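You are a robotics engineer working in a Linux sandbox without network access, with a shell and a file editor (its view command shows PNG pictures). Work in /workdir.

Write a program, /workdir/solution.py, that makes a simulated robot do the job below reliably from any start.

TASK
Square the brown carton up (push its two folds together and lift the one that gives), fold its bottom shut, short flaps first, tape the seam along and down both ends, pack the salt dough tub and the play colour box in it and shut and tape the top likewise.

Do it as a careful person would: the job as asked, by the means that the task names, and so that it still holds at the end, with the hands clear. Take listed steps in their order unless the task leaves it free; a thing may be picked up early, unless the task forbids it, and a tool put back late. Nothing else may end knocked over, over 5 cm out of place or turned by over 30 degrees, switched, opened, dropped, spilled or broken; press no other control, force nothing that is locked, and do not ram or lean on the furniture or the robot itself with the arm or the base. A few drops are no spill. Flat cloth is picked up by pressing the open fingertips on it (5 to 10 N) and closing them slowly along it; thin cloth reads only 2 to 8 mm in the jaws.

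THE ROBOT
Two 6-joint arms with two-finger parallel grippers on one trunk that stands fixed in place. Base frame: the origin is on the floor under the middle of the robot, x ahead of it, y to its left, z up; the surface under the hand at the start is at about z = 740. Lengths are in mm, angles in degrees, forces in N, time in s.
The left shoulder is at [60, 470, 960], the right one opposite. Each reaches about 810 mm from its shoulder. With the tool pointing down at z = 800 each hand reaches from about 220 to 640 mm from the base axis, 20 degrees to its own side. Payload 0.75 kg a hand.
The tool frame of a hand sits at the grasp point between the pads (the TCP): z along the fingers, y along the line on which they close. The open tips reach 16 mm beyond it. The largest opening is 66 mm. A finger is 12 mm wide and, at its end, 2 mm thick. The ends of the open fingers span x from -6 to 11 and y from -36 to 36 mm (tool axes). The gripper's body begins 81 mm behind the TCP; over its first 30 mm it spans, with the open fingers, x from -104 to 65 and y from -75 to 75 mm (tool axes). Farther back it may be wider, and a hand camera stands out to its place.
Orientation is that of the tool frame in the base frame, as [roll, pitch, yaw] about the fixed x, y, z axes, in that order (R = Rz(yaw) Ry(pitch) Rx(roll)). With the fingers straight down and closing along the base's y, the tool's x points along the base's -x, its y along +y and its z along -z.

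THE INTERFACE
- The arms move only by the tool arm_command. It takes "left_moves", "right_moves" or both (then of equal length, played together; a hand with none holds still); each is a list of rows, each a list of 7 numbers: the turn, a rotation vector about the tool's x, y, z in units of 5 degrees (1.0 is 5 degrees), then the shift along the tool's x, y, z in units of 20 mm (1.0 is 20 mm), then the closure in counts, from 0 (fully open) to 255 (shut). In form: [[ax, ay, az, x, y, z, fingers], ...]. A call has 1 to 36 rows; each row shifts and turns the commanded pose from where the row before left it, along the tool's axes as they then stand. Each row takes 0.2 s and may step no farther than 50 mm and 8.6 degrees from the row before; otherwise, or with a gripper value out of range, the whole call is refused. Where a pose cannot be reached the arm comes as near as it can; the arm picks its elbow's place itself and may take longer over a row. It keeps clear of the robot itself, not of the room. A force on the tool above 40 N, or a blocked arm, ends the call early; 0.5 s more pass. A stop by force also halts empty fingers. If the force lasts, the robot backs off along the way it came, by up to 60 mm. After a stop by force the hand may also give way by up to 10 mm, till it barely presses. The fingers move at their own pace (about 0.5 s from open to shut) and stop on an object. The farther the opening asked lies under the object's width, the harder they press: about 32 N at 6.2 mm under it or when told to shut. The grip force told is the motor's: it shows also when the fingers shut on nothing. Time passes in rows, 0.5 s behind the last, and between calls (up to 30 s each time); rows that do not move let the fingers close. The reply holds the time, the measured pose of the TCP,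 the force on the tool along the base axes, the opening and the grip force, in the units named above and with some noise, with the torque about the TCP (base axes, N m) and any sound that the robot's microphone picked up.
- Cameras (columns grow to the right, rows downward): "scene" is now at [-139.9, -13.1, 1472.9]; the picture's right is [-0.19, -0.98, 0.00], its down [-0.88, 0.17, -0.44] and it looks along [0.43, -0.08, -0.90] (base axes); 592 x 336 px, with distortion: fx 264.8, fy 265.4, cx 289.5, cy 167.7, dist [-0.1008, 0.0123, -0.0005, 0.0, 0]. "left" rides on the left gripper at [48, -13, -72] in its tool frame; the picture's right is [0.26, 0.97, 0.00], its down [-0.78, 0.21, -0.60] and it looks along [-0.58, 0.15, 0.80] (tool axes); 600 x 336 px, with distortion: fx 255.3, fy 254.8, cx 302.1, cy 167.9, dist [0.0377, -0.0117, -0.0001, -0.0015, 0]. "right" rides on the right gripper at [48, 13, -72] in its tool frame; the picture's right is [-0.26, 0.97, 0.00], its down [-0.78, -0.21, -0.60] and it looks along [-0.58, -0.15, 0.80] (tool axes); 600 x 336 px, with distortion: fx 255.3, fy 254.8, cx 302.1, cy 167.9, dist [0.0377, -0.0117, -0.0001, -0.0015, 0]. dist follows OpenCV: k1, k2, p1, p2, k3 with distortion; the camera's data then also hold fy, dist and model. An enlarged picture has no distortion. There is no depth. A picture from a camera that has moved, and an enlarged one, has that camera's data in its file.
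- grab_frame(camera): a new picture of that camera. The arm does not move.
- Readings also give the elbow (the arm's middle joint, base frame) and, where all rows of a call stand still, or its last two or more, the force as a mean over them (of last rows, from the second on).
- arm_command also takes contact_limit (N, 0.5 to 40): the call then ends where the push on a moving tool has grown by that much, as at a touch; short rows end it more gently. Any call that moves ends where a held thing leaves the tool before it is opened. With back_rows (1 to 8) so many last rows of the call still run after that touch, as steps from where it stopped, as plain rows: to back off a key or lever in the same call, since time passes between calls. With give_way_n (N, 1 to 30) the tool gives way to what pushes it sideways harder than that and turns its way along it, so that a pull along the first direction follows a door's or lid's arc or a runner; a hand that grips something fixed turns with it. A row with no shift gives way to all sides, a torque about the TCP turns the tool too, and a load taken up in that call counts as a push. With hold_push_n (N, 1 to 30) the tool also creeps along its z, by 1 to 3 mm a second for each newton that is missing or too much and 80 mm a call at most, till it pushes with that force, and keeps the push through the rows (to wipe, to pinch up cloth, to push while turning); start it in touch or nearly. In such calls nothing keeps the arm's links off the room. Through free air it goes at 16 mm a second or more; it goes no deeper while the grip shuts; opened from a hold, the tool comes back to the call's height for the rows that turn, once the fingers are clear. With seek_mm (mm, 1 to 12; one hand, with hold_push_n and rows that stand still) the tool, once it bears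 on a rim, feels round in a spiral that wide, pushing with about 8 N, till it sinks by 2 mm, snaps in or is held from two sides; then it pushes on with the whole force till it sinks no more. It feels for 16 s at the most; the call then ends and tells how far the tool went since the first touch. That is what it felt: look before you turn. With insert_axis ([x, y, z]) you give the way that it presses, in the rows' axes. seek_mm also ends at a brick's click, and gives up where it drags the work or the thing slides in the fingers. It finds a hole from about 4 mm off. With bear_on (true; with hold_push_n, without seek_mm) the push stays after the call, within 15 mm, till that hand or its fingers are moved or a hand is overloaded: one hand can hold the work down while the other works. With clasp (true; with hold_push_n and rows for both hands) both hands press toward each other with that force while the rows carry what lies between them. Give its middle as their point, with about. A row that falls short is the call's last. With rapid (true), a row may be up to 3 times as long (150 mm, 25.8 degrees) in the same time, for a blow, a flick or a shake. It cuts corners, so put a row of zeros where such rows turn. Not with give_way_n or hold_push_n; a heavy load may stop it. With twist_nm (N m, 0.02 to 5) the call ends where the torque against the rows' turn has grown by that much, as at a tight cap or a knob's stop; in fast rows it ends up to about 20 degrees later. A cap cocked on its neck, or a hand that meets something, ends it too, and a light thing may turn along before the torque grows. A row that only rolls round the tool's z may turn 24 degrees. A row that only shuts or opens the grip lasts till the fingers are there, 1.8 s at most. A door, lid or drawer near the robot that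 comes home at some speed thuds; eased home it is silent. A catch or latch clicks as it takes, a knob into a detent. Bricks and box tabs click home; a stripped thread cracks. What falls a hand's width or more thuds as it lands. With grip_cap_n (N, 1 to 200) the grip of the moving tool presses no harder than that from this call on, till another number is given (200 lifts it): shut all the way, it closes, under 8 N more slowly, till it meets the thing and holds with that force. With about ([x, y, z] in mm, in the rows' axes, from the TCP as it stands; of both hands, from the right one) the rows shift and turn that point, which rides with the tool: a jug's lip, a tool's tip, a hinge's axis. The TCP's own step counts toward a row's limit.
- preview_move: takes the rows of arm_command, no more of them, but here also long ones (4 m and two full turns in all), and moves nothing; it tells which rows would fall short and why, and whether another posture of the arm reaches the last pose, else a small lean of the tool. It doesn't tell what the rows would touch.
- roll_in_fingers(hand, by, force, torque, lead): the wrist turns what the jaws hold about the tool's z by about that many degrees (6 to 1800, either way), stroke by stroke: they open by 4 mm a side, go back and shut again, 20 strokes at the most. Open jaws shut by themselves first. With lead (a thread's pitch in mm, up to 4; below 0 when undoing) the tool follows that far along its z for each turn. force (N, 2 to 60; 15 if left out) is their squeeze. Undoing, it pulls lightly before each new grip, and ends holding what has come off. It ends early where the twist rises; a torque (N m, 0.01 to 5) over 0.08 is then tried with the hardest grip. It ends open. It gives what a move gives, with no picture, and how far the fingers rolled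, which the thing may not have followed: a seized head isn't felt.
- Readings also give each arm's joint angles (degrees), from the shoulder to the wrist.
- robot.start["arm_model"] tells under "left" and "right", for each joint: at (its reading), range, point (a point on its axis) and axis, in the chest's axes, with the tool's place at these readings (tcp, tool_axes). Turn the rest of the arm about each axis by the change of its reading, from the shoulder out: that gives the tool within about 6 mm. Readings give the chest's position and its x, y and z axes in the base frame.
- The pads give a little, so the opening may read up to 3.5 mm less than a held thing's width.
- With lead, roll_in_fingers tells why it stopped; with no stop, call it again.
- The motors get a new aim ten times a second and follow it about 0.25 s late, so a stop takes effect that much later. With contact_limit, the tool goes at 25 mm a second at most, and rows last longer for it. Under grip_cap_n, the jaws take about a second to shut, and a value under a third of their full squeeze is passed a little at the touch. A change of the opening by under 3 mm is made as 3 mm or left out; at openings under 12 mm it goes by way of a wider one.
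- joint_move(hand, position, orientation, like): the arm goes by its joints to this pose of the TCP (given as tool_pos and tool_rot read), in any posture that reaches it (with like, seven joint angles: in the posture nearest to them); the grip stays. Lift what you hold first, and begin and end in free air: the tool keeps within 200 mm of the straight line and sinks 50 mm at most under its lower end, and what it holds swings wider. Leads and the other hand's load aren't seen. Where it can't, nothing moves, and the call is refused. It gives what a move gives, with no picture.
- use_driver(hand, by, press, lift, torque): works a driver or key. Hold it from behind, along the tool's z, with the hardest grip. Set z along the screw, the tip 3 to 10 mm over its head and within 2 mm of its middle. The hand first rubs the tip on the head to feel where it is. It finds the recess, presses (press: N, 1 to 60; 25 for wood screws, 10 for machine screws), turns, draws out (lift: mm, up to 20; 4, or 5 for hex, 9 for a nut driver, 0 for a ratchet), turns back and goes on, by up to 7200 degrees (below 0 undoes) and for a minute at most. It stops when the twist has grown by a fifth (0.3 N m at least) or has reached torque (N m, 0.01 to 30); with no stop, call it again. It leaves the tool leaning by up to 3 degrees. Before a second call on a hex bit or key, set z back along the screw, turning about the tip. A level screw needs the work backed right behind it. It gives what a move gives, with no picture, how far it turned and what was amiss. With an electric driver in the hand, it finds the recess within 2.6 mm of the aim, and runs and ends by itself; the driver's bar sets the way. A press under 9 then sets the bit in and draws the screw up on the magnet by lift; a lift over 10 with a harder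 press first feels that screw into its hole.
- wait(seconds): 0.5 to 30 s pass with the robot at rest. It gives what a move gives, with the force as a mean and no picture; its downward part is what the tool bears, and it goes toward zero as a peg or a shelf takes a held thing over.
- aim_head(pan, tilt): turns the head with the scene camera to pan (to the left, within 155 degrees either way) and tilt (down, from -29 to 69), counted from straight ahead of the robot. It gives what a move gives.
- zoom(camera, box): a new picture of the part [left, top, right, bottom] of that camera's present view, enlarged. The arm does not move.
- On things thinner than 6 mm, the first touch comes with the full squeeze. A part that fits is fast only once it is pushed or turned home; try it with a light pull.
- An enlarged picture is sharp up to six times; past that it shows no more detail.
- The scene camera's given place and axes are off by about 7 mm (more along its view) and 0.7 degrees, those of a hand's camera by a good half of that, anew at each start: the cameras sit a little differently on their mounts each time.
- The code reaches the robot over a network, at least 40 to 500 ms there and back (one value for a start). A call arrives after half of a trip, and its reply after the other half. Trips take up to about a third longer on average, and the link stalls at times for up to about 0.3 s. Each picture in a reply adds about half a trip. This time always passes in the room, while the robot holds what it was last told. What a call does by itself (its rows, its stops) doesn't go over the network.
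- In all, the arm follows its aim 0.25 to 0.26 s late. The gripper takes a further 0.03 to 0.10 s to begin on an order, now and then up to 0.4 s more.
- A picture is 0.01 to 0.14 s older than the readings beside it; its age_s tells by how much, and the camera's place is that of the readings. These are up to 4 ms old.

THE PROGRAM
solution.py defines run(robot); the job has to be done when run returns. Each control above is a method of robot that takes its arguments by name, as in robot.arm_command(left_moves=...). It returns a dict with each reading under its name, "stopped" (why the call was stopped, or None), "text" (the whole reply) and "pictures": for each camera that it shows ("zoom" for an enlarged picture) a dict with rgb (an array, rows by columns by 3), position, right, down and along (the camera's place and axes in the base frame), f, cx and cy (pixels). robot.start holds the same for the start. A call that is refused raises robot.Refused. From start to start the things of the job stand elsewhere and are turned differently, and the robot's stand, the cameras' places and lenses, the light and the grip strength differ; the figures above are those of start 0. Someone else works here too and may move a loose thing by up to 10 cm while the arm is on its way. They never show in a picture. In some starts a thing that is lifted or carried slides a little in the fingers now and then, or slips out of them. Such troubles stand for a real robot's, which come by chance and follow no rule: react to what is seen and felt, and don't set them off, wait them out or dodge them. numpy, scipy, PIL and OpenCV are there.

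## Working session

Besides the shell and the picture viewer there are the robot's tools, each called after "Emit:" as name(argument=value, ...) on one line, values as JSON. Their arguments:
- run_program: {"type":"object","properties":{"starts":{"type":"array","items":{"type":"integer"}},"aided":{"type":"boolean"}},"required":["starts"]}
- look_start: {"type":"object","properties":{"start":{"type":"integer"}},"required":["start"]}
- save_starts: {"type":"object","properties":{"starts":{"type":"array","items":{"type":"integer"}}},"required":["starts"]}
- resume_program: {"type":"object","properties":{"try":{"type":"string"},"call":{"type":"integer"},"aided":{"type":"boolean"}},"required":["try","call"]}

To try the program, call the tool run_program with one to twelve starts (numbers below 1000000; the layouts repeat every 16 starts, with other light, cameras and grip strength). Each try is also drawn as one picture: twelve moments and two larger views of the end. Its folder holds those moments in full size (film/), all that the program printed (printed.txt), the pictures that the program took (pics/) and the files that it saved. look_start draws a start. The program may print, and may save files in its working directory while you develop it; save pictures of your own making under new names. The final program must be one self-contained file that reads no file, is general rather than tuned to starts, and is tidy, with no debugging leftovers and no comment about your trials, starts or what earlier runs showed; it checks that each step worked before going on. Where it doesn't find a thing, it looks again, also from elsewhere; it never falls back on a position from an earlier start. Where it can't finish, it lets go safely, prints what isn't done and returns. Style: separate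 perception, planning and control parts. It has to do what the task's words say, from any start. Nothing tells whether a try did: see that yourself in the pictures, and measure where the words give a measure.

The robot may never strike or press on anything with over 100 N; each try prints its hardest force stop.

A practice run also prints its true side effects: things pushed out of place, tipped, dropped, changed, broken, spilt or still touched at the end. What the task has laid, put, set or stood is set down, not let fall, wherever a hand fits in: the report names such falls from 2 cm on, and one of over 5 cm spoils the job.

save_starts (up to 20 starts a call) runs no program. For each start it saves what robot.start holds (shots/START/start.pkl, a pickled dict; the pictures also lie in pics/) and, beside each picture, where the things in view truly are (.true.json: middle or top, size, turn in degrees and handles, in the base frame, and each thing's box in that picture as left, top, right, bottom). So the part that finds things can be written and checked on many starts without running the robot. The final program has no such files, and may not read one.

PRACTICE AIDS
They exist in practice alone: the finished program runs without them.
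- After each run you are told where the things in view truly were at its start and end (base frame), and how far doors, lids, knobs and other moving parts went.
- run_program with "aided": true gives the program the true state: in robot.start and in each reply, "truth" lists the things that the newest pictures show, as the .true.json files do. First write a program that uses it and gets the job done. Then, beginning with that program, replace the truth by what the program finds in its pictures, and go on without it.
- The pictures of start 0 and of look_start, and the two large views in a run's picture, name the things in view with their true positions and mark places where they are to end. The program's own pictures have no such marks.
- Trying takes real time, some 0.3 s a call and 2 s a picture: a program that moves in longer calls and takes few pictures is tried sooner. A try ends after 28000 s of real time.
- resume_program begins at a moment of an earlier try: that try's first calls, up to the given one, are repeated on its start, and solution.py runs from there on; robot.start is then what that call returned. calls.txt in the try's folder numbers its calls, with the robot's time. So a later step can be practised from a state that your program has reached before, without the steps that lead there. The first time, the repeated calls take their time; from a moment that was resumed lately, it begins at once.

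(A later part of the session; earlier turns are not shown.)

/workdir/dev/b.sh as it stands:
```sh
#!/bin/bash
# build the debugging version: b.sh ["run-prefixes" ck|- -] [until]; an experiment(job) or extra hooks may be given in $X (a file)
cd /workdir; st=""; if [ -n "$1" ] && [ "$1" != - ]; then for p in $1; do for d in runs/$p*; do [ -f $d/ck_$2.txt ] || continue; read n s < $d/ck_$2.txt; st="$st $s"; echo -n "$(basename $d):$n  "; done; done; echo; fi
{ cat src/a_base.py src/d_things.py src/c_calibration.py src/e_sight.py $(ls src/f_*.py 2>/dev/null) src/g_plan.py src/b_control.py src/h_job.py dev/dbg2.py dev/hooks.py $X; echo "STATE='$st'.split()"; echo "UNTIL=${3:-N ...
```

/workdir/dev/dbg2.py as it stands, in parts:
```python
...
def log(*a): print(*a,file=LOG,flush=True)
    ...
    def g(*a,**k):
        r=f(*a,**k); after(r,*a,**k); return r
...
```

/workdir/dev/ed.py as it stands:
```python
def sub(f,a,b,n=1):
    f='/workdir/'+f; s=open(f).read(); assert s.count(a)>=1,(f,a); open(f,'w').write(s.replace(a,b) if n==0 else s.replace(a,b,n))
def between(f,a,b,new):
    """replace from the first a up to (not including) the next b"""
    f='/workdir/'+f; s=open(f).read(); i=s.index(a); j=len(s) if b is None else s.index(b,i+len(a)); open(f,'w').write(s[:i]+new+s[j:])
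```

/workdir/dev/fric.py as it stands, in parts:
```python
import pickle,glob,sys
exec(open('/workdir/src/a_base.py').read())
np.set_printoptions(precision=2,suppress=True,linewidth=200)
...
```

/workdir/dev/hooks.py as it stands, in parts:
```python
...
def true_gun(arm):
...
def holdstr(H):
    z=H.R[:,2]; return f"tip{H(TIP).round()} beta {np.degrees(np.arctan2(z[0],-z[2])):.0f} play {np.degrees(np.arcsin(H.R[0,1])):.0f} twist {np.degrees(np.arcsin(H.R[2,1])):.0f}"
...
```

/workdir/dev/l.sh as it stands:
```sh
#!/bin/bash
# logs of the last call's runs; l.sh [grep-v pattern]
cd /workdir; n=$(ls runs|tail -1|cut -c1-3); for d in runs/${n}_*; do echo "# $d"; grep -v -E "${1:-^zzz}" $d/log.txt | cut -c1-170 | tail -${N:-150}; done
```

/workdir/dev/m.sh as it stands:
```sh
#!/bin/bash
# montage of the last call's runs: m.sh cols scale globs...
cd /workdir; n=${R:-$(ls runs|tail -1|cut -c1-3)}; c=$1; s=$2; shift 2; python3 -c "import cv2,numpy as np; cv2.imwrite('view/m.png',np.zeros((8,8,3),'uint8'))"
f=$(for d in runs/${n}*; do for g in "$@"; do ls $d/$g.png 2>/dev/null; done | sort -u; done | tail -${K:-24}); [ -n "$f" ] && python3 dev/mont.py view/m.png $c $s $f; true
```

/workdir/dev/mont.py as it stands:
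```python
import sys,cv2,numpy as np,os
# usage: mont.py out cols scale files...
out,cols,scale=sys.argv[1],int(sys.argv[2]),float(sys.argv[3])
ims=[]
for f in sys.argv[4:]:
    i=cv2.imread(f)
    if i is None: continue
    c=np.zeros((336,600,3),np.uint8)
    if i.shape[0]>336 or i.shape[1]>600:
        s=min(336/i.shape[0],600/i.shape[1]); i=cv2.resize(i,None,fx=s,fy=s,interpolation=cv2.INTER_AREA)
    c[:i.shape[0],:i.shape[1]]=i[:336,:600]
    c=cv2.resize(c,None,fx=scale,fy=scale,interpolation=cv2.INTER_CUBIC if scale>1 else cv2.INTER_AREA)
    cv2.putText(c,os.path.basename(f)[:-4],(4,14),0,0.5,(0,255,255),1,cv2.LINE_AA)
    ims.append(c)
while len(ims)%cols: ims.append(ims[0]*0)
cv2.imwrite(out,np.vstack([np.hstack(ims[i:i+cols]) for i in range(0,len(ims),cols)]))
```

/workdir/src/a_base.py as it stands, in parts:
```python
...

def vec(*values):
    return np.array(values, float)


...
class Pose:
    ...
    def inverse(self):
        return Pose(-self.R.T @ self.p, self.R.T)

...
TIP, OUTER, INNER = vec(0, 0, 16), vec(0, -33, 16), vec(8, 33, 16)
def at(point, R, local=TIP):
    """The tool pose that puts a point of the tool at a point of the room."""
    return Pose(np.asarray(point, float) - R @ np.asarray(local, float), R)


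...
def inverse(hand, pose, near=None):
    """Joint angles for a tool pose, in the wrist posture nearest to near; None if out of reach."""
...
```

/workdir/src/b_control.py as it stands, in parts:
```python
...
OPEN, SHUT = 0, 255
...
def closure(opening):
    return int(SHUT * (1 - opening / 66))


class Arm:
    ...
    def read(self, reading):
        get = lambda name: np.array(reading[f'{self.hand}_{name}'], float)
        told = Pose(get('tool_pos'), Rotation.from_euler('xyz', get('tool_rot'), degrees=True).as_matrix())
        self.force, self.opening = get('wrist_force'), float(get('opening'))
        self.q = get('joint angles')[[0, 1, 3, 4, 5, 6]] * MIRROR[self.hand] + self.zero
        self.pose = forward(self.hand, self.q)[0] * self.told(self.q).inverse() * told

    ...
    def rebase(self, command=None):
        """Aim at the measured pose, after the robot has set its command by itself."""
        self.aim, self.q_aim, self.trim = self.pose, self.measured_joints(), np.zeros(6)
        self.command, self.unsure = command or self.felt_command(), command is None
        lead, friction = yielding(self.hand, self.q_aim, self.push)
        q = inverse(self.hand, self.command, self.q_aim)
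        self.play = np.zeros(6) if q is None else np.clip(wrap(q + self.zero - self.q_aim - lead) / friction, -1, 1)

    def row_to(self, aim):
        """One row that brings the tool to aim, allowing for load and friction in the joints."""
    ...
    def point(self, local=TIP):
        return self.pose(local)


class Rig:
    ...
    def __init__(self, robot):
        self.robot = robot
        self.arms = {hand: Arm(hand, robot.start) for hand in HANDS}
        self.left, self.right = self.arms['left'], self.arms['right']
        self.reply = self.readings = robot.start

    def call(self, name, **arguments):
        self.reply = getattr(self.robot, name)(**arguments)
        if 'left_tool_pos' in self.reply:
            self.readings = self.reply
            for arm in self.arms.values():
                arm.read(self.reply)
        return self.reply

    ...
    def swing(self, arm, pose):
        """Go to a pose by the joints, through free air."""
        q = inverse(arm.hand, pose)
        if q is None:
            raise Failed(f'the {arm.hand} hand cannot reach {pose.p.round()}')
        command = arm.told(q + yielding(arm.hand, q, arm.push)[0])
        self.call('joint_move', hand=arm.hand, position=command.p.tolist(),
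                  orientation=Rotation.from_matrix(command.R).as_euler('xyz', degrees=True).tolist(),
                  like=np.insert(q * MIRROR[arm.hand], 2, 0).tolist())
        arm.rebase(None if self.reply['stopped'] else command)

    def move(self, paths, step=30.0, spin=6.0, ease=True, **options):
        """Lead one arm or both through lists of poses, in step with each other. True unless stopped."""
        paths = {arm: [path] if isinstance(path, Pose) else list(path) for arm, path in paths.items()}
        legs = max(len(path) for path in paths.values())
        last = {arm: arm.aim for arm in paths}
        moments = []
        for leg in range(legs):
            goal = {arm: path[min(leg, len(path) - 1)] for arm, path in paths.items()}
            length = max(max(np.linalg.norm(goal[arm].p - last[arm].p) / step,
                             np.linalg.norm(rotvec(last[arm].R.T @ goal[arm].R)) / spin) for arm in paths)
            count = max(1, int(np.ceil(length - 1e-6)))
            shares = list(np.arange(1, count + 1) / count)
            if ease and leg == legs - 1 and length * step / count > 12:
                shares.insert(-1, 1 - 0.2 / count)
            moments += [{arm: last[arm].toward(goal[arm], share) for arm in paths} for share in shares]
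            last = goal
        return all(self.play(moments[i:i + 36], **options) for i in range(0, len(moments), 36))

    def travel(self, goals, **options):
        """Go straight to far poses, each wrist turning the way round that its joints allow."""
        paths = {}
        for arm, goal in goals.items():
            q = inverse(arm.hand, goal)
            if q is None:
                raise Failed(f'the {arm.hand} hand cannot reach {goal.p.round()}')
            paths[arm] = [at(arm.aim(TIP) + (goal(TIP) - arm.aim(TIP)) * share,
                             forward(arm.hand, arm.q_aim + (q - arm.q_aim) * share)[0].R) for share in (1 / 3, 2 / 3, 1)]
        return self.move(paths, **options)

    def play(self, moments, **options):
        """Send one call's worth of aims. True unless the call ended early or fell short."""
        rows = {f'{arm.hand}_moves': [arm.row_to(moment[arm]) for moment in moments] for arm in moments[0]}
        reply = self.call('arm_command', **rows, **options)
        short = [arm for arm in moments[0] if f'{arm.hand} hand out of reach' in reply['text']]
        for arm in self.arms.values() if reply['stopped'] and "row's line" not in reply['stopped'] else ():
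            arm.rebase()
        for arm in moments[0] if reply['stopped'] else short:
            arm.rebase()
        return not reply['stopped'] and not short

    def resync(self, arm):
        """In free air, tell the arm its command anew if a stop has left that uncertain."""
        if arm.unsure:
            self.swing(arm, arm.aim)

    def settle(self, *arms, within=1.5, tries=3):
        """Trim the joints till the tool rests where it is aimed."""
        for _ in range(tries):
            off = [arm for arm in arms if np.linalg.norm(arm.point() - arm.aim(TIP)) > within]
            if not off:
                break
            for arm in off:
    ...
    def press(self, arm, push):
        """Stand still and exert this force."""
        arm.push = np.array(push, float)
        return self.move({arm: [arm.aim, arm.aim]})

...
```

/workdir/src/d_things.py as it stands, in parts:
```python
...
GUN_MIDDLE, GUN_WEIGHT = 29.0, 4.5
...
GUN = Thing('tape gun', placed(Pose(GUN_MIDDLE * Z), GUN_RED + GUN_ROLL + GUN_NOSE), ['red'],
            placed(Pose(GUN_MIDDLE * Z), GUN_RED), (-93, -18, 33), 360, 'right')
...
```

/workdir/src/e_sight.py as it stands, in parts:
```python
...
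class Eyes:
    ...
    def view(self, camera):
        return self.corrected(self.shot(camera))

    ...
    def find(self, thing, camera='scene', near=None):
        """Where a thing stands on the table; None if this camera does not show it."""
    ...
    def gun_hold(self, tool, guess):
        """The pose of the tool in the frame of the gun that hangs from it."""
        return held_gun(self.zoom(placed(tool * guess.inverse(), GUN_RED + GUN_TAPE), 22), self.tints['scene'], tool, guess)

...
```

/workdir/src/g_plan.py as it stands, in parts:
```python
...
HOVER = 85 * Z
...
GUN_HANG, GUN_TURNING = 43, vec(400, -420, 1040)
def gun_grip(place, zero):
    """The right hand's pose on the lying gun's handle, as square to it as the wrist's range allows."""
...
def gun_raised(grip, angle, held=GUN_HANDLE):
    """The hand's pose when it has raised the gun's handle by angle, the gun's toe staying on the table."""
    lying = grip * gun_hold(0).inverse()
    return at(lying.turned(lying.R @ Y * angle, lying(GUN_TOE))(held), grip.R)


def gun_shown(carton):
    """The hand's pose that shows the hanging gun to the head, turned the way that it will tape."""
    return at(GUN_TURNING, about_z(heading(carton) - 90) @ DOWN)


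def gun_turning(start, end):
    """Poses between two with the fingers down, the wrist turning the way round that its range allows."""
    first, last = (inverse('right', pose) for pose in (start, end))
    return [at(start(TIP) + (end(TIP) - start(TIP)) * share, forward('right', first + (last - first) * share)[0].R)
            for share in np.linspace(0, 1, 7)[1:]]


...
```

Emit:
resume_program(try="110_start0", call=553, aided=true)

```text
start 0: the program ran to its end; ended at 999 s after 13 calls; force stops 0; side effects: parcel back top is still touched; parcel front top is still touched; picture: runs/111_start0/film.png
truly, at the start (base frame, mm): brown carton middle [472.0, -96.0, 742.0], turned -92.0 degrees; salt dough tub middle [300.0, 72.0, 771.0], turned 142.0 degrees; brown carton inside top [430.0, -95.0, 813.0], turned -92.0 degrees; play colour box middle [466.0, 128.0, 765.0], turned -179.0 degrees; brown carton back bottom flap middle [384.0, -233.0, 751.0], turned to 0.0 degrees (shut 90.0, open 0.0); brown carton front bottom flap middle [388.0, -93.0, 742.0], turned to 0.0 degrees (shut 90.0, open 0.0); brown carton left bottom flap middle [393.0, -63.0, 748.0], turned to 0.0 degrees (shut 90.0, open 0.0); brown carton back wall middle [468.0, -236.0, 751.0], turned to 178.0 degrees (shut 90.0, open 0.0); brown carton left wall middle [473.0, -66.0, 748.0], turned to 2.0 degrees (shut 90.0, open 0.0); noodle die middle [328.0, 350.0, 747.0], turned 90.0 degrees; pin cap middle [423.0, 350.0, 749.0], turned 90.0 degrees; brown carton back top flap middle [551.0, -238.0, 751.0], turned to 0.0 degrees (shut 90.0, open 0.0); brown carton left top flap middle [552.0, -68.0, 748.0], turned to 0.0 degrees (shut 90.0, open 0.0); brown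 carton front top flap middle [555.0, -98.0, 742.0], turned to 0.0 degrees (shut 90.0, open 0.0); press piston middle [528.0, 345.0, 777.0], turned 90.0 degrees; red tape gun middle [436.0, -430.0, 769.0], turned 5.0 degrees
truly, at the end (base frame, mm): brown carton middle [405.0, -74.0, 790.0], turned -46.0 degrees; brown carton left top flap middle [311.0, -78.0, 834.0], turned to 89.5 degrees (shut 90.0, open 0.0); brown carton left wall middle [285.0, -54.0, 790.0], turned to 87.5 degrees (shut 90.0, open 0.0); brown carton back top flap middle [331.0, -154.0, 844.0], turned to 79.6 degrees (shut 90.0, open 0.0); brown carton front top flap middle [380.0, -99.0, 841.0], turned to 84.7 degrees (shut 90.0, open 0.0); brown carton back wall middle [306.0, -179.0, 790.0], turned to 92.5 degrees (shut 90.0, open 0.0); brown carton right top flap middle [401.0, -175.0, 835.0], turned to 89.4 degrees (shut 90.0, open 0.0); brown carton right wall middle [427.0, -200.0, 790.0], turned to 87.5 degrees (shut 90.0, open 0.0); red tape gun middle [437.0, -439.0, 769.0], turned -5.0 degrees; carton leaflet middle [723.0, -116.0, 873.0], turned -91.0 degrees; noodle die middle [328.0, 350.0, 747.0], turned 90.0 degrees
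truly, parts that move: brown carton back bottom flap turns from 90 (shut) to 0 (open) degrees: 0 at the start, 0 to 0 on the way, 0 at the end; brown carton front bottom flap turns from 90 (shut) to 0 (open) degrees: 0 at the start, 0 to 90 on the way, 90 at the end; brown carton left bottom flap turns from 90 (shut) to 0 (open) degrees: 0 at the start, 0 to 0 on the way, 0 at the end; brown carton back wall turns from 90 (shut) to 0 (open) degrees: 178 at the start, 92.4 to 178 on the way, 92.5 at the end; brown carton left wall turns from 90 (shut) to 0 (open) degrees: 2 at the start, 2 to 87.6 on the way, 87.5 at the end; brown carton back top flap turns from 90 (shut) to 0 (open) degrees: 0 at the start, 0 to 90.3 on the way, 79.6 at the end; brown carton left top flap turns from 90 (shut) to 0 (open) degrees: 0 at the start, 0 to 98.4 on the way, 89.5 at the end; brown carton front top flap turns from 90 (shut) to 0 (open) degrees: 0 at the start, -0.8 to 90.3 on the way, 84.7 at the end
```

```bash
cd /workdir; N=70 dev/l.sh 'heard: rip|^   T'; dev/m.sh 2 0.8 '*held' '*crash' '*taped'
```

```text
# runs/111_start0
   554 see gun S [ 432.2 -437.1   -5.8]  err [-6.8 -1.1 -1.8]
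   ! 561 take_gun:1588 stopped in row 6 (right hand): the held thing left the tool; the commanded pose is now the measured one
   held None
   G true tip[-37.  16. 275.] beta 1 play -50 twist -1 op 0.0 q [  8.  -3.  94.  -0.  89. -37.]
CRASH AttributeError("'NoneType' object has no attribute 'p'") [('_tape1', 1939), ('tape', 1673), ('lay_tape', 1630), ('_roll2', 1919), ('roll', 1620), ('__mul__', 69)]
```

View /workdir/view/m.png

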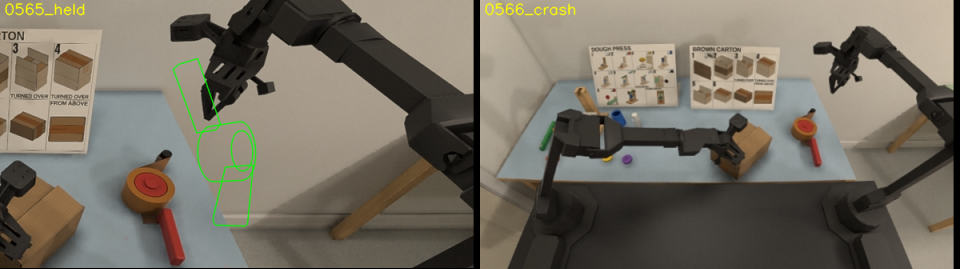

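```bash
cd /workdir; cat > /tmp/x.py <<'E'
def experiment(job):
    rig,arm=job.rig,job.right
    def st(tag):
        job.eyes.view('scene'); g=TRUTH['red tape gun']; G=true_gun(arm)
        log(tag,D['calls'],holdstr(G.inverse()*arm.pose),'op',arm.opening,'grip',rig.readings['right_finger_force'],'F',arm.force,'gun',g['centre'],g['yaw'],g['tilt'],'err',arm.point()-arm.aim(TIP))
    arm.closure = closure(50)
    grip = gun_grip(job.find(GUN), arm.zero)
    rig.travel({arm: grip + HOVER})
    rig.move({arm: grip + 30 * Z})
    rig.move({arm: grip}, step=8)
    rig.settle(arm); st('down')
    rig.grip(arm, SHUT); st('shut')
    rig.grip(arm, SHUT, grip_cap_n=12); st('cap')
    arm.push = 0.6 * GUN_WEIGHT * Z
    for angle in np.linspace(0, GUN_HANG, 9)[1:]:
        rig.move({arm: gun_raised(grip, angle)}, step=15); st('a%d'%angle)
    log(job.floor)
E
X=/tmp/x.py dev/b.sh 110 14 15
```

```text
110_start0:553  
```

Emit:
resume_program(try="110_start0", call=553, aided=true)

```text
start 0: the program ran to its end; ended at 1003 s after 27 calls; force stops 0; side effects: parcel back top is still touched; parcel front top is still touched; parcel gun is still touched; picture: runs/112_start0/film.png
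truly, at the start (base frame, mm): brown carton middle [472.0, -96.0, 742.0], turned -92.0 degrees; salt dough tub middle [300.0, 72.0, 771.0], turned 142.0 degrees; brown carton inside top [430.0, -95.0, 813.0], turned -92.0 degrees; play colour box middle [466.0, 128.0, 765.0], turned -179.0 degrees; brown carton back bottom flap middle [384.0, -233.0, 751.0], turned to 0.0 degrees (shut 90.0, open 0.0); brown carton front bottom flap middle [388.0, -93.0, 742.0], turned to 0.0 degrees (shut 90.0, open 0.0); brown carton left bottom flap middle [393.0, -63.0, 748.0], turned to 0.0 degrees (shut 90.0, open 0.0); brown carton back wall middle [468.0, -236.0, 751.0], turned to 178.0 degrees (shut 90.0, open 0.0); brown carton left wall middle [473.0, -66.0, 748.0], turned to 2.0 degrees (shut 90.0, open 0.0); noodle die middle [328.0, 350.0, 747.0], turned 90.0 degrees; pin cap middle [423.0, 350.0, 749.0], turned 90.0 degrees; brown carton back top flap middle [551.0, -238.0, 751.0], turned to 0.0 degrees (shut 90.0, open 0.0); brown carton left top flap middle [552.0, -68.0, 748.0], turned to 0.0 degrees (shut 90.0, open 0.0); brown carton front top flap middle [555.0, -98.0, 742.0], turned to 0.0 degrees (shut 90.0, open 0.0); press piston middle [528.0, 345.0, 777.0], turned 90.0 degrees; red tape gun middle [436.0, -430.0, 769.0], turned 5.0 degrees
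truly, at the end (base frame, mm): brown carton middle [405.0, -74.0, 790.0], turned -46.0 degrees; brown carton left top flap middle [310.0, -77.0, 834.0], turned to 90.0 degrees (shut 90.0, open 0.0); brown carton left wall middle [285.0, -53.0, 790.0], turned to 87.5 degrees (shut 90.0, open 0.0); red tape gun middle [495.0, -440.0, 865.0], turned -5.0 degrees; brown carton back top flap middle [332.0, -153.0, 838.0], turned to 90.3 degrees (shut 90.0, open 0.0); brown carton front top flap middle [379.0, -99.0, 838.0], turned to 90.3 degrees (shut 90.0, open 0.0); brown carton back wall middle [306.0, -178.0, 790.0], turned to 92.5 degrees (shut 90.0, open 0.0); brown carton right top flap middle [400.0, -174.0, 834.0], turned to 90.0 degrees (shut 90.0, open 0.0); brown carton right wall middle [426.0, -199.0, 790.0], turned to 87.5 degrees (shut 90.0, open 0.0); carton leaflet middle [723.0, -116.0, 873.0], turned -91.0 degrees; noodle die middle [328.0, 350.0, 747.0], turned 90.0 degrees
truly, parts that move: brown carton back bottom flap turns from 90 (shut) to 0 (open) degrees: 0 at the start, 0 to 0 on the way, 0 at the end; brown carton front bottom flap turns from 90 (shut) to 0 (open) degrees: 0 at the start, 0 to 0 on the way, 0 at the end; brown carton left bottom flap turns from 90 (shut) to 0 (open) degrees: 0 at the start, 0 to 0 on the way, 0 at the end; brown carton back wall turns from 90 (shut) to 0 (open) degrees: 178 at the start, 92.5 to 178 on the way, 92.5 at the end; brown carton left wall turns from 90 (shut) to 0 (open) degrees: 2 at the start, 2 to 87.5 on the way, 87.5 at the end; brown carton back top flap turns from 90 (shut) to 0 (open) degrees: 0 at the start, 0 to 90.3 on the way, 90.3 at the end; brown carton left top flap turns from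 90 (shut) to 0 (open) degrees: 0 at the start, 0 to 90 on the way, 90 at the end; brown carton front top flap turns from 90 (shut) to 0 (open) degrees: 0 at the start, 0 to 90.3 on the way, 90.3 at the end
```

```bash
cd /workdir; N=70 dev/l.sh 'heard: rip|^   T'
```

```text
# runs/112_start0
   554 see gun S [ 432.5 -436.8   -5.6]  err [-6.5 -0.8 -1.6]
down 560 tip[-56. -19.  -0.] beta 0 play -1 twist -0 op 50.0 grip 0.1 F [ 8.2  0.5 -3.8] gun [439.0, -436.0, 769.0] -4.0 0 err [ 0.4  0.1 -0.3]
shut 562 tip[-57. -20.  -1.] beta 0 play -1 twist -0 op 21.7 grip 32.0 F [1.6 1.5 1. ] gun [439.0, -435.0, 769.0] -5.0 0 err [-0.  -0.5 -0.6]
cap 564 tip[-56. -20.  -1.] beta 0 play -0 twist 0 op 21.8 grip 13.5 F [6.9 1.  0.6] gun [438.0, -436.0, 769.0] -5.0 0 err [-0.2 -0.8 -0.7]
a5 566 tip[-56. -20.  -2.] beta 5 play -1 twist -1 op 21.8 grip 13.6 F [-0.8  1.7 -9.5] gun [441.0, -436.0, 782.0] -5.0 5 err [-0.6 -1.2 -1.9]
a10 568 tip[-55. -20.  -3.] beta 11 play -1 twist -0 op 21.8 grip 13.8 F [-0.9  2.9 -9.3] gun [444.0, -437.0, 796.0] -5.0 11 err [-2.2 -1.5 -1.6]
a16 570 tip[-55. -20.  -3.] beta 17 play -0 twist 1 op 21.8 grip 13.2 F [ 0.7  0.6 -9.5] gun [451.0, -437.0, 809.0] -5.0 17 err [-1.  -1.1 -1.3]
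a21 572 tip[-54. -20.  -5.] beta 22 play -0 twist -3 op 21.8 grip 13.8 F [-0.1  1.2 -9.8] gun [458.0, -438.0, 822.0] -5.0 22 err [-0.7 -1.  -1.7]
a26 574 tip[-53. -21.  -5.] beta 28 play -0 twist 0 op 21.8 grip 13.0 F [-0.4  1.1 -9. ] gun [465.0, -438.0, 834.0] -5.0 28 err [-1.8 -0.5 -1.5]
a32 576 tip[-53. -20.  -6.] beta 34 play -0 twist 1 op 21.8 grip 13.6 F [-7.4  1.3 -3. ] gun [474.0, -439.0, 846.0] -5.0 34 err [-1.9 -0.3 -1.1]
a37 578 tip[-51. -20.  -7.] beta 40 play -0 twist -2 op 21.8 grip 13.3 F [-9.2  0.6 -3.9] gun [484.0, -439.0, 856.0] -5.0 40 err [-0.9  0.4 -0.8]
a43 580 tip[-50. -21.  -6.] beta 46 play -0 twist 2 op 21.8 grip 13.9 F [-9.3  1.  -4.6] gun [495.0, -440.0, 865.0] -5.0 46 err [-0.9  0.4 -1.2]
{<<run_path>.Arm object at 0x7fa02aa7cd70>: 2.5, <<run_path>.Arm object at 0x7fa03ade9090>: 0.5}
DONE 1001.8
```

```bash
cd /workdir; sed -i 's/grip = gun_grip(job.find(GUN), arm.zero)/grip = gun_grip(job.find(GUN), arm.zero)-12*Z/; s/grip_cap_n=12/grip_cap_n=10/; s/GUN_HANG, 9)/GUN_HANG, 5)/' /tmp/x.py; cat >> /tmp/x.py <<'E'
    rig.settle(arm)
    rig.grip(arm, SHUT, grip_cap_n=200)
    arm.push = GUN_WEIGHT * Z
    rig.move({arm: [arm.aim + 20 * Z, at(GUN_TURNING, arm.aim.R)]}, step=15); st('up')
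    rig.move({arm: gun_turning(arm.aim, gun_shown(job.carton))}, spin=8); st('shown')
    job.hold = job.eyes.gun_hold(arm.pose, gun_hold(GUN_HANG + 4))
E
X=/tmp/x.py dev/b.sh 110 14 15
```

```text
110_start0:553  
```

Emit:
resume_program(try="110_start0", call=553, aided=true)

```text
start 0: the program ran to its end; ended at 1007 s after 25 calls; force stops 0; side effects: parcel back top is still touched; parcel front top is still touched; parcel gun is still touched; picture: runs/113_start0/film.png
truly, at the start (base frame, mm): brown carton middle [472.0, -96.0, 742.0], turned -92.0 degrees; salt dough tub middle [300.0, 72.0, 771.0], turned 142.0 degrees; brown carton inside top [430.0, -95.0, 813.0], turned -92.0 degrees; play colour box middle [466.0, 128.0, 765.0], turned -179.0 degrees; brown carton back bottom flap middle [384.0, -233.0, 751.0], turned to 0.0 degrees (shut 90.0, open 0.0); brown carton front bottom flap middle [388.0, -93.0, 742.0], turned to 0.0 degrees (shut 90.0, open 0.0); brown carton left bottom flap middle [393.0, -63.0, 748.0], turned to 0.0 degrees (shut 90.0, open 0.0); brown carton back wall middle [468.0, -236.0, 751.0], turned to 178.0 degrees (shut 90.0, open 0.0); brown carton left wall middle [473.0, -66.0, 748.0], turned to 2.0 degrees (shut 90.0, open 0.0); noodle die middle [328.0, 350.0, 747.0], turned 90.0 degrees; pin cap middle [423.0, 350.0, 749.0], turned 90.0 degrees; brown carton back top flap middle [551.0, -238.0, 751.0], turned to 0.0 degrees (shut 90.0, open 0.0); brown carton left top flap middle [552.0, -68.0, 748.0], turned to 0.0 degrees (shut 90.0, open 0.0); brown carton front top flap middle [555.0, -98.0, 742.0], turned to 0.0 degrees (shut 90.0, open 0.0); press piston middle [528.0,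 345.0, 777.0], turned 90.0 degrees; red tape gun middle [436.0, -430.0, 769.0], turned 5.0 degrees
truly, at the end (base frame, mm): brown carton middle [405.0, -74.0, 790.0], turned -46.0 degrees; brown carton left top flap middle [310.0, -77.0, 834.0], turned to 90.0 degrees (shut 90.0, open 0.0); brown carton left wall middle [285.0, -53.0, 790.0], turned to 87.5 degrees (shut 90.0, open 0.0); red tape gun middle [395.0, -456.0, 1019.0], turned -134.0 degrees; brown carton back top flap middle [332.0, -153.0, 838.0], turned to 90.3 degrees (shut 90.0, open 0.0); brown carton front top flap middle [379.0, -99.0, 838.0], turned to 90.3 degrees (shut 90.0, open 0.0); brown carton back wall middle [306.0, -178.0, 790.0], turned to 92.5 degrees (shut 90.0, open 0.0); brown carton right top flap middle [401.0, -174.0, 834.0], turned to 90.0 degrees (shut 90.0, open 0.0); brown carton right wall middle [426.0, -199.0, 790.0], turned to 87.5 degrees (shut 90.0, open 0.0); carton leaflet middle [723.0, -116.0, 873.0], turned -91.0 degrees; noodle die middle [328.0, 350.0, 747.0], turned 90.0 degrees
truly, parts that move: brown carton back bottom flap turns from 90 (shut) to 0 (open) degrees: 0 at the start, 0 to 0 on the way, 0 at the end; brown carton front bottom flap turns from 90 (shut) to 0 (open) degrees: 0 at the start, 0 to 0 on the way, 0 at the end; brown carton left bottom flap turns from 90 (shut) to 0 (open) degrees: 0 at the start, 0 to 0 on the way, 0 at the end; brown carton back wall turns from 90 (shut) to 0 (open) degrees: 178 at the start, 92.5 to 178 on the way, 92.5 at the end; brown carton left wall turns from 90 (shut) to 0 (open) degrees: 2 at the start, 2 to 87.5 on the way, 87.5 at the end; brown carton back top flap turns from 90 (shut) to 0 (open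) degrees: 0 at the start, 0 to 90.3 on the way, 90.3 at the end; brown carton left top flap turns from 90 (shut) to 0 (open) degrees: 0 at the start, 0 to 90 on the way, 90 at the end; brown carton front top flap turns from 90 (shut) to 0 (open) degrees: 0 at the start, 0 to 90.3 on the way, 90.3 at the end
```

```bash
cd /workdir; N=70 dev/l.sh 'heard: rip|^   T'
```

```text
# runs/113_start0
   554 see gun S [ 432.5 -436.8   -5.6]  err [-6.5 -0.8 -1.6]
down 560 tip[-55. -19. -12.] beta 0 play -1 twist -0 op 50.0 grip 0.1 F [ 2.8 -0.5  3.8] gun [439.0, -436.0, 769.0] -4.0 0 err [ 1.2 -0.3 -0.4]
shut 562 tip[-56. -20. -13.] beta 0 play -1 twist -0 op 21.7 grip 32.3 F [-1.7  1.3  2.5] gun [439.0, -436.0, 769.0] -5.0 0 err [-0.1 -0.7 -0.8]
cap 564 tip[-56. -20. -13.] beta 0 play -1 twist -0 op 21.8 grip 10.5 F [3.8 1.1 4.8] gun [439.0, -436.0, 769.0] -5.0 0 err [-0.1 -0.7 -0.8]
a10 566 tip[-55. -20. -15.] beta 11 play -0 twist -0 op 21.8 grip 10.3 F [ 0.2  0.  -9.8] gun [448.0, -437.0, 796.0] -5.0 11 err [-0.8 -1.  -1.5]
a21 568 tip[-54. -20. -17.] beta 22 play -0 twist -1 op 21.8 grip 10.5 F [-0.2  1.4 -9.4] gun [462.0, -438.0, 821.0] -5.0 22 err [-1.1 -0.6 -2.1]
a32 570 tip[-53. -20. -19.] beta 33 play -0 twist -1 op 22.0 grip 11.1 F [ 0.2  0.3 -9.5] gun [482.0, -440.0, 845.0] -5.0 33 err [-0.8 -0.5 -0.6]
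a43 572 tip[-50. -20. -19.] beta 45 play 0 twist -1 op 21.8 grip 10.6 F [-9.1  1.2 -3.3] gun [505.0, -442.0, 863.0] -5.0 45 err [ 0.1 -0.4 -0.3]
{<<run_path>.Arm object at 0x7f2eb718cd70>: 2.5, <<run_path>.Arm object at 0x7f2ec97ed090>: 0.5}
up 575 tip[-50. -20. -19.] beta 45 play -0 twist -1 op 21.7 grip 30.9 F [ 1.2 -1.6 -9.1] gun [451.0, -405.0, 1015.0] -6.0 45 err [ 0.4 -0.5 -2.9]
shown 577 tip[-39. -23.  -8.] beta 45 play -0 twist -4 op 21.7 grip 31.1 F [ 0.4 -0.1 -8. ] gun [395.0, -456.0, 1018.0] -134.0 45 err [1.3 3.4 1. ]
   held tip[-51. -18.   0.] beta 42 play -0 twist -0
   G true tip[-39. -23.  -8.] beta 45 play -0 twist -2 op 21.7 q [  9.  -3.  94.   0.  89. -37.]
DONE 1006.0
```

```bash
cd /workdir
python3 - <<'E'
exec(open('/workdir/dev/ed.py').read())
sub('src/a_base.py','''def vec(*values):''','''class Stopped(Failed):
    """A move ended early: the hand met something, or lost what it held."""


def vec(*values):''')
between('src/b_control.py','    def play(self','    def resync','''    def play(self, moments, **options):
        """Send one call's worth of aims."""
        rows = {f'{arm.hand}_moves': [arm.row_to(moment[arm]) for moment in moments] for arm in moments[0]}
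        reply = self.call('arm_command', **rows, **options)
        if reply['stopped']:
            self.recover(*moments[0])
            raise Stopped(reply['stopped'])
        for arm in moments[0]:
            if f'{arm.hand} hand out of reach' in reply['text']:
                arm.rebase()

    def recover(self, *moved):
        """Take up the commands again after a stop. A hand that was only holding something down presses again."""
        others_reset = "row's line" not in self.reply['stopped']
        for arm in self.arms.values():
            aim = arm.aim
            if arm in moved or others_reset:
                arm.rebase()
            if arm not in moved and others_reset and arm.push.any():
                self.call('arm_command', **{f'{arm.hand}_moves': [arm.row_to(aim) for _ in range(2)]})

''')
sub('src/b_control.py','''in step with each other. True unless stopped."""''','''in step with each other."""''')
sub('src/b_control.py','''        return all(self.play(moments[i:i + 36], **options) for i in range(0, len(moments), 36))''','''        for first in range(0, len(moments), 36):
            self.play(moments[first:first + 36], **options)''')
sub('src/b_control.py','        return self.move(paths, **options)','        self.move(paths, **options)')
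sub('src/b_control.py','        return self.move({arm: [arm.aim, arm.aim]})','        self.move({arm: [arm.aim, arm.aim]})')
sub('src/b_control.py','''        arm.rebase(None if self.reply['stopped'] else command)''','''        if self.reply['stopped']:
            self.recover(arm)
            raise Stopped('a swing was stopped')
        arm.rebase(command)''')
sub('src/b_control.py','''        self.reply = getattr(self.robot, name)(**arguments)
''','''        self.reply = getattr(self.robot, name)(**arguments)
        self.heard.update(sound for sound in ('rip', 'snap') if f'heard: {sound}' in self.reply['text'])
''')
sub('src/b_control.py','''        self.reply = self.readings = robot.start
''','''        self.reply = self.readings = robot.start
        self.heard = set()
''')
E
grep -h "heard" runs/100_start0/log.txt runs/098_start0/log.txt | cut -c1-140 | head -50; grep -h -o "heard.*" runs/*/log.txt | cut -c1-60 | sort | uniq -c | sort -rn | head
```

```text
   ! 269 roll:1592 heard: rip
   ! 270 roll:1592 heard: rip
   ! 273 roll:1592 heard: rip
   ! 277 roll:1592 heard: rip
   ! 278 roll:1592 heard: rip
   ! 279 roll:1592 heard: rip
   ! 282 roll:1592 heard: rip
   ! 283 roll:1592 heard: rip, rip
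   ! 284 roll:1592 heard: rip, rip
   ! 290 lay_tape:1627 heard: rip
   ! 296 roll:1592 heard: rip
   ! 297 roll:1592 heard: rip
   ! 300 roll:1592 heard: snap
   ! 270 roll:1530 heard: rip
   ! 271 roll:1530 heard: rip
   ! 274 roll:1530 heard: rip
   ! 280 roll:1530 heard: rip
   ! 282 roll:1530 heard: rip
   ! 283 roll:1530 heard: rip
   ! 286 roll:1530 heard: rip, rip
   ! 287 roll:1530 heard: rip
   ! 288 roll:1530 heard: rip, rip
   ! 289 roll:1530 heard: rip, rip
   ! 304 roll:1530 heard: rip
   ! 306 roll:1530 heard: rip
   ! 314 roll:1530 heard: snap
     59 heard: rip
     14 heard: snap
      8 heard: rip, rip
      2 heard: thud
      1 heard: thud, thud, thud stopped in row 9 (right hand): the h
      1 heard: thud stopped in row 2 (left hand): the force on the t
      1 heard: snap, rip
```

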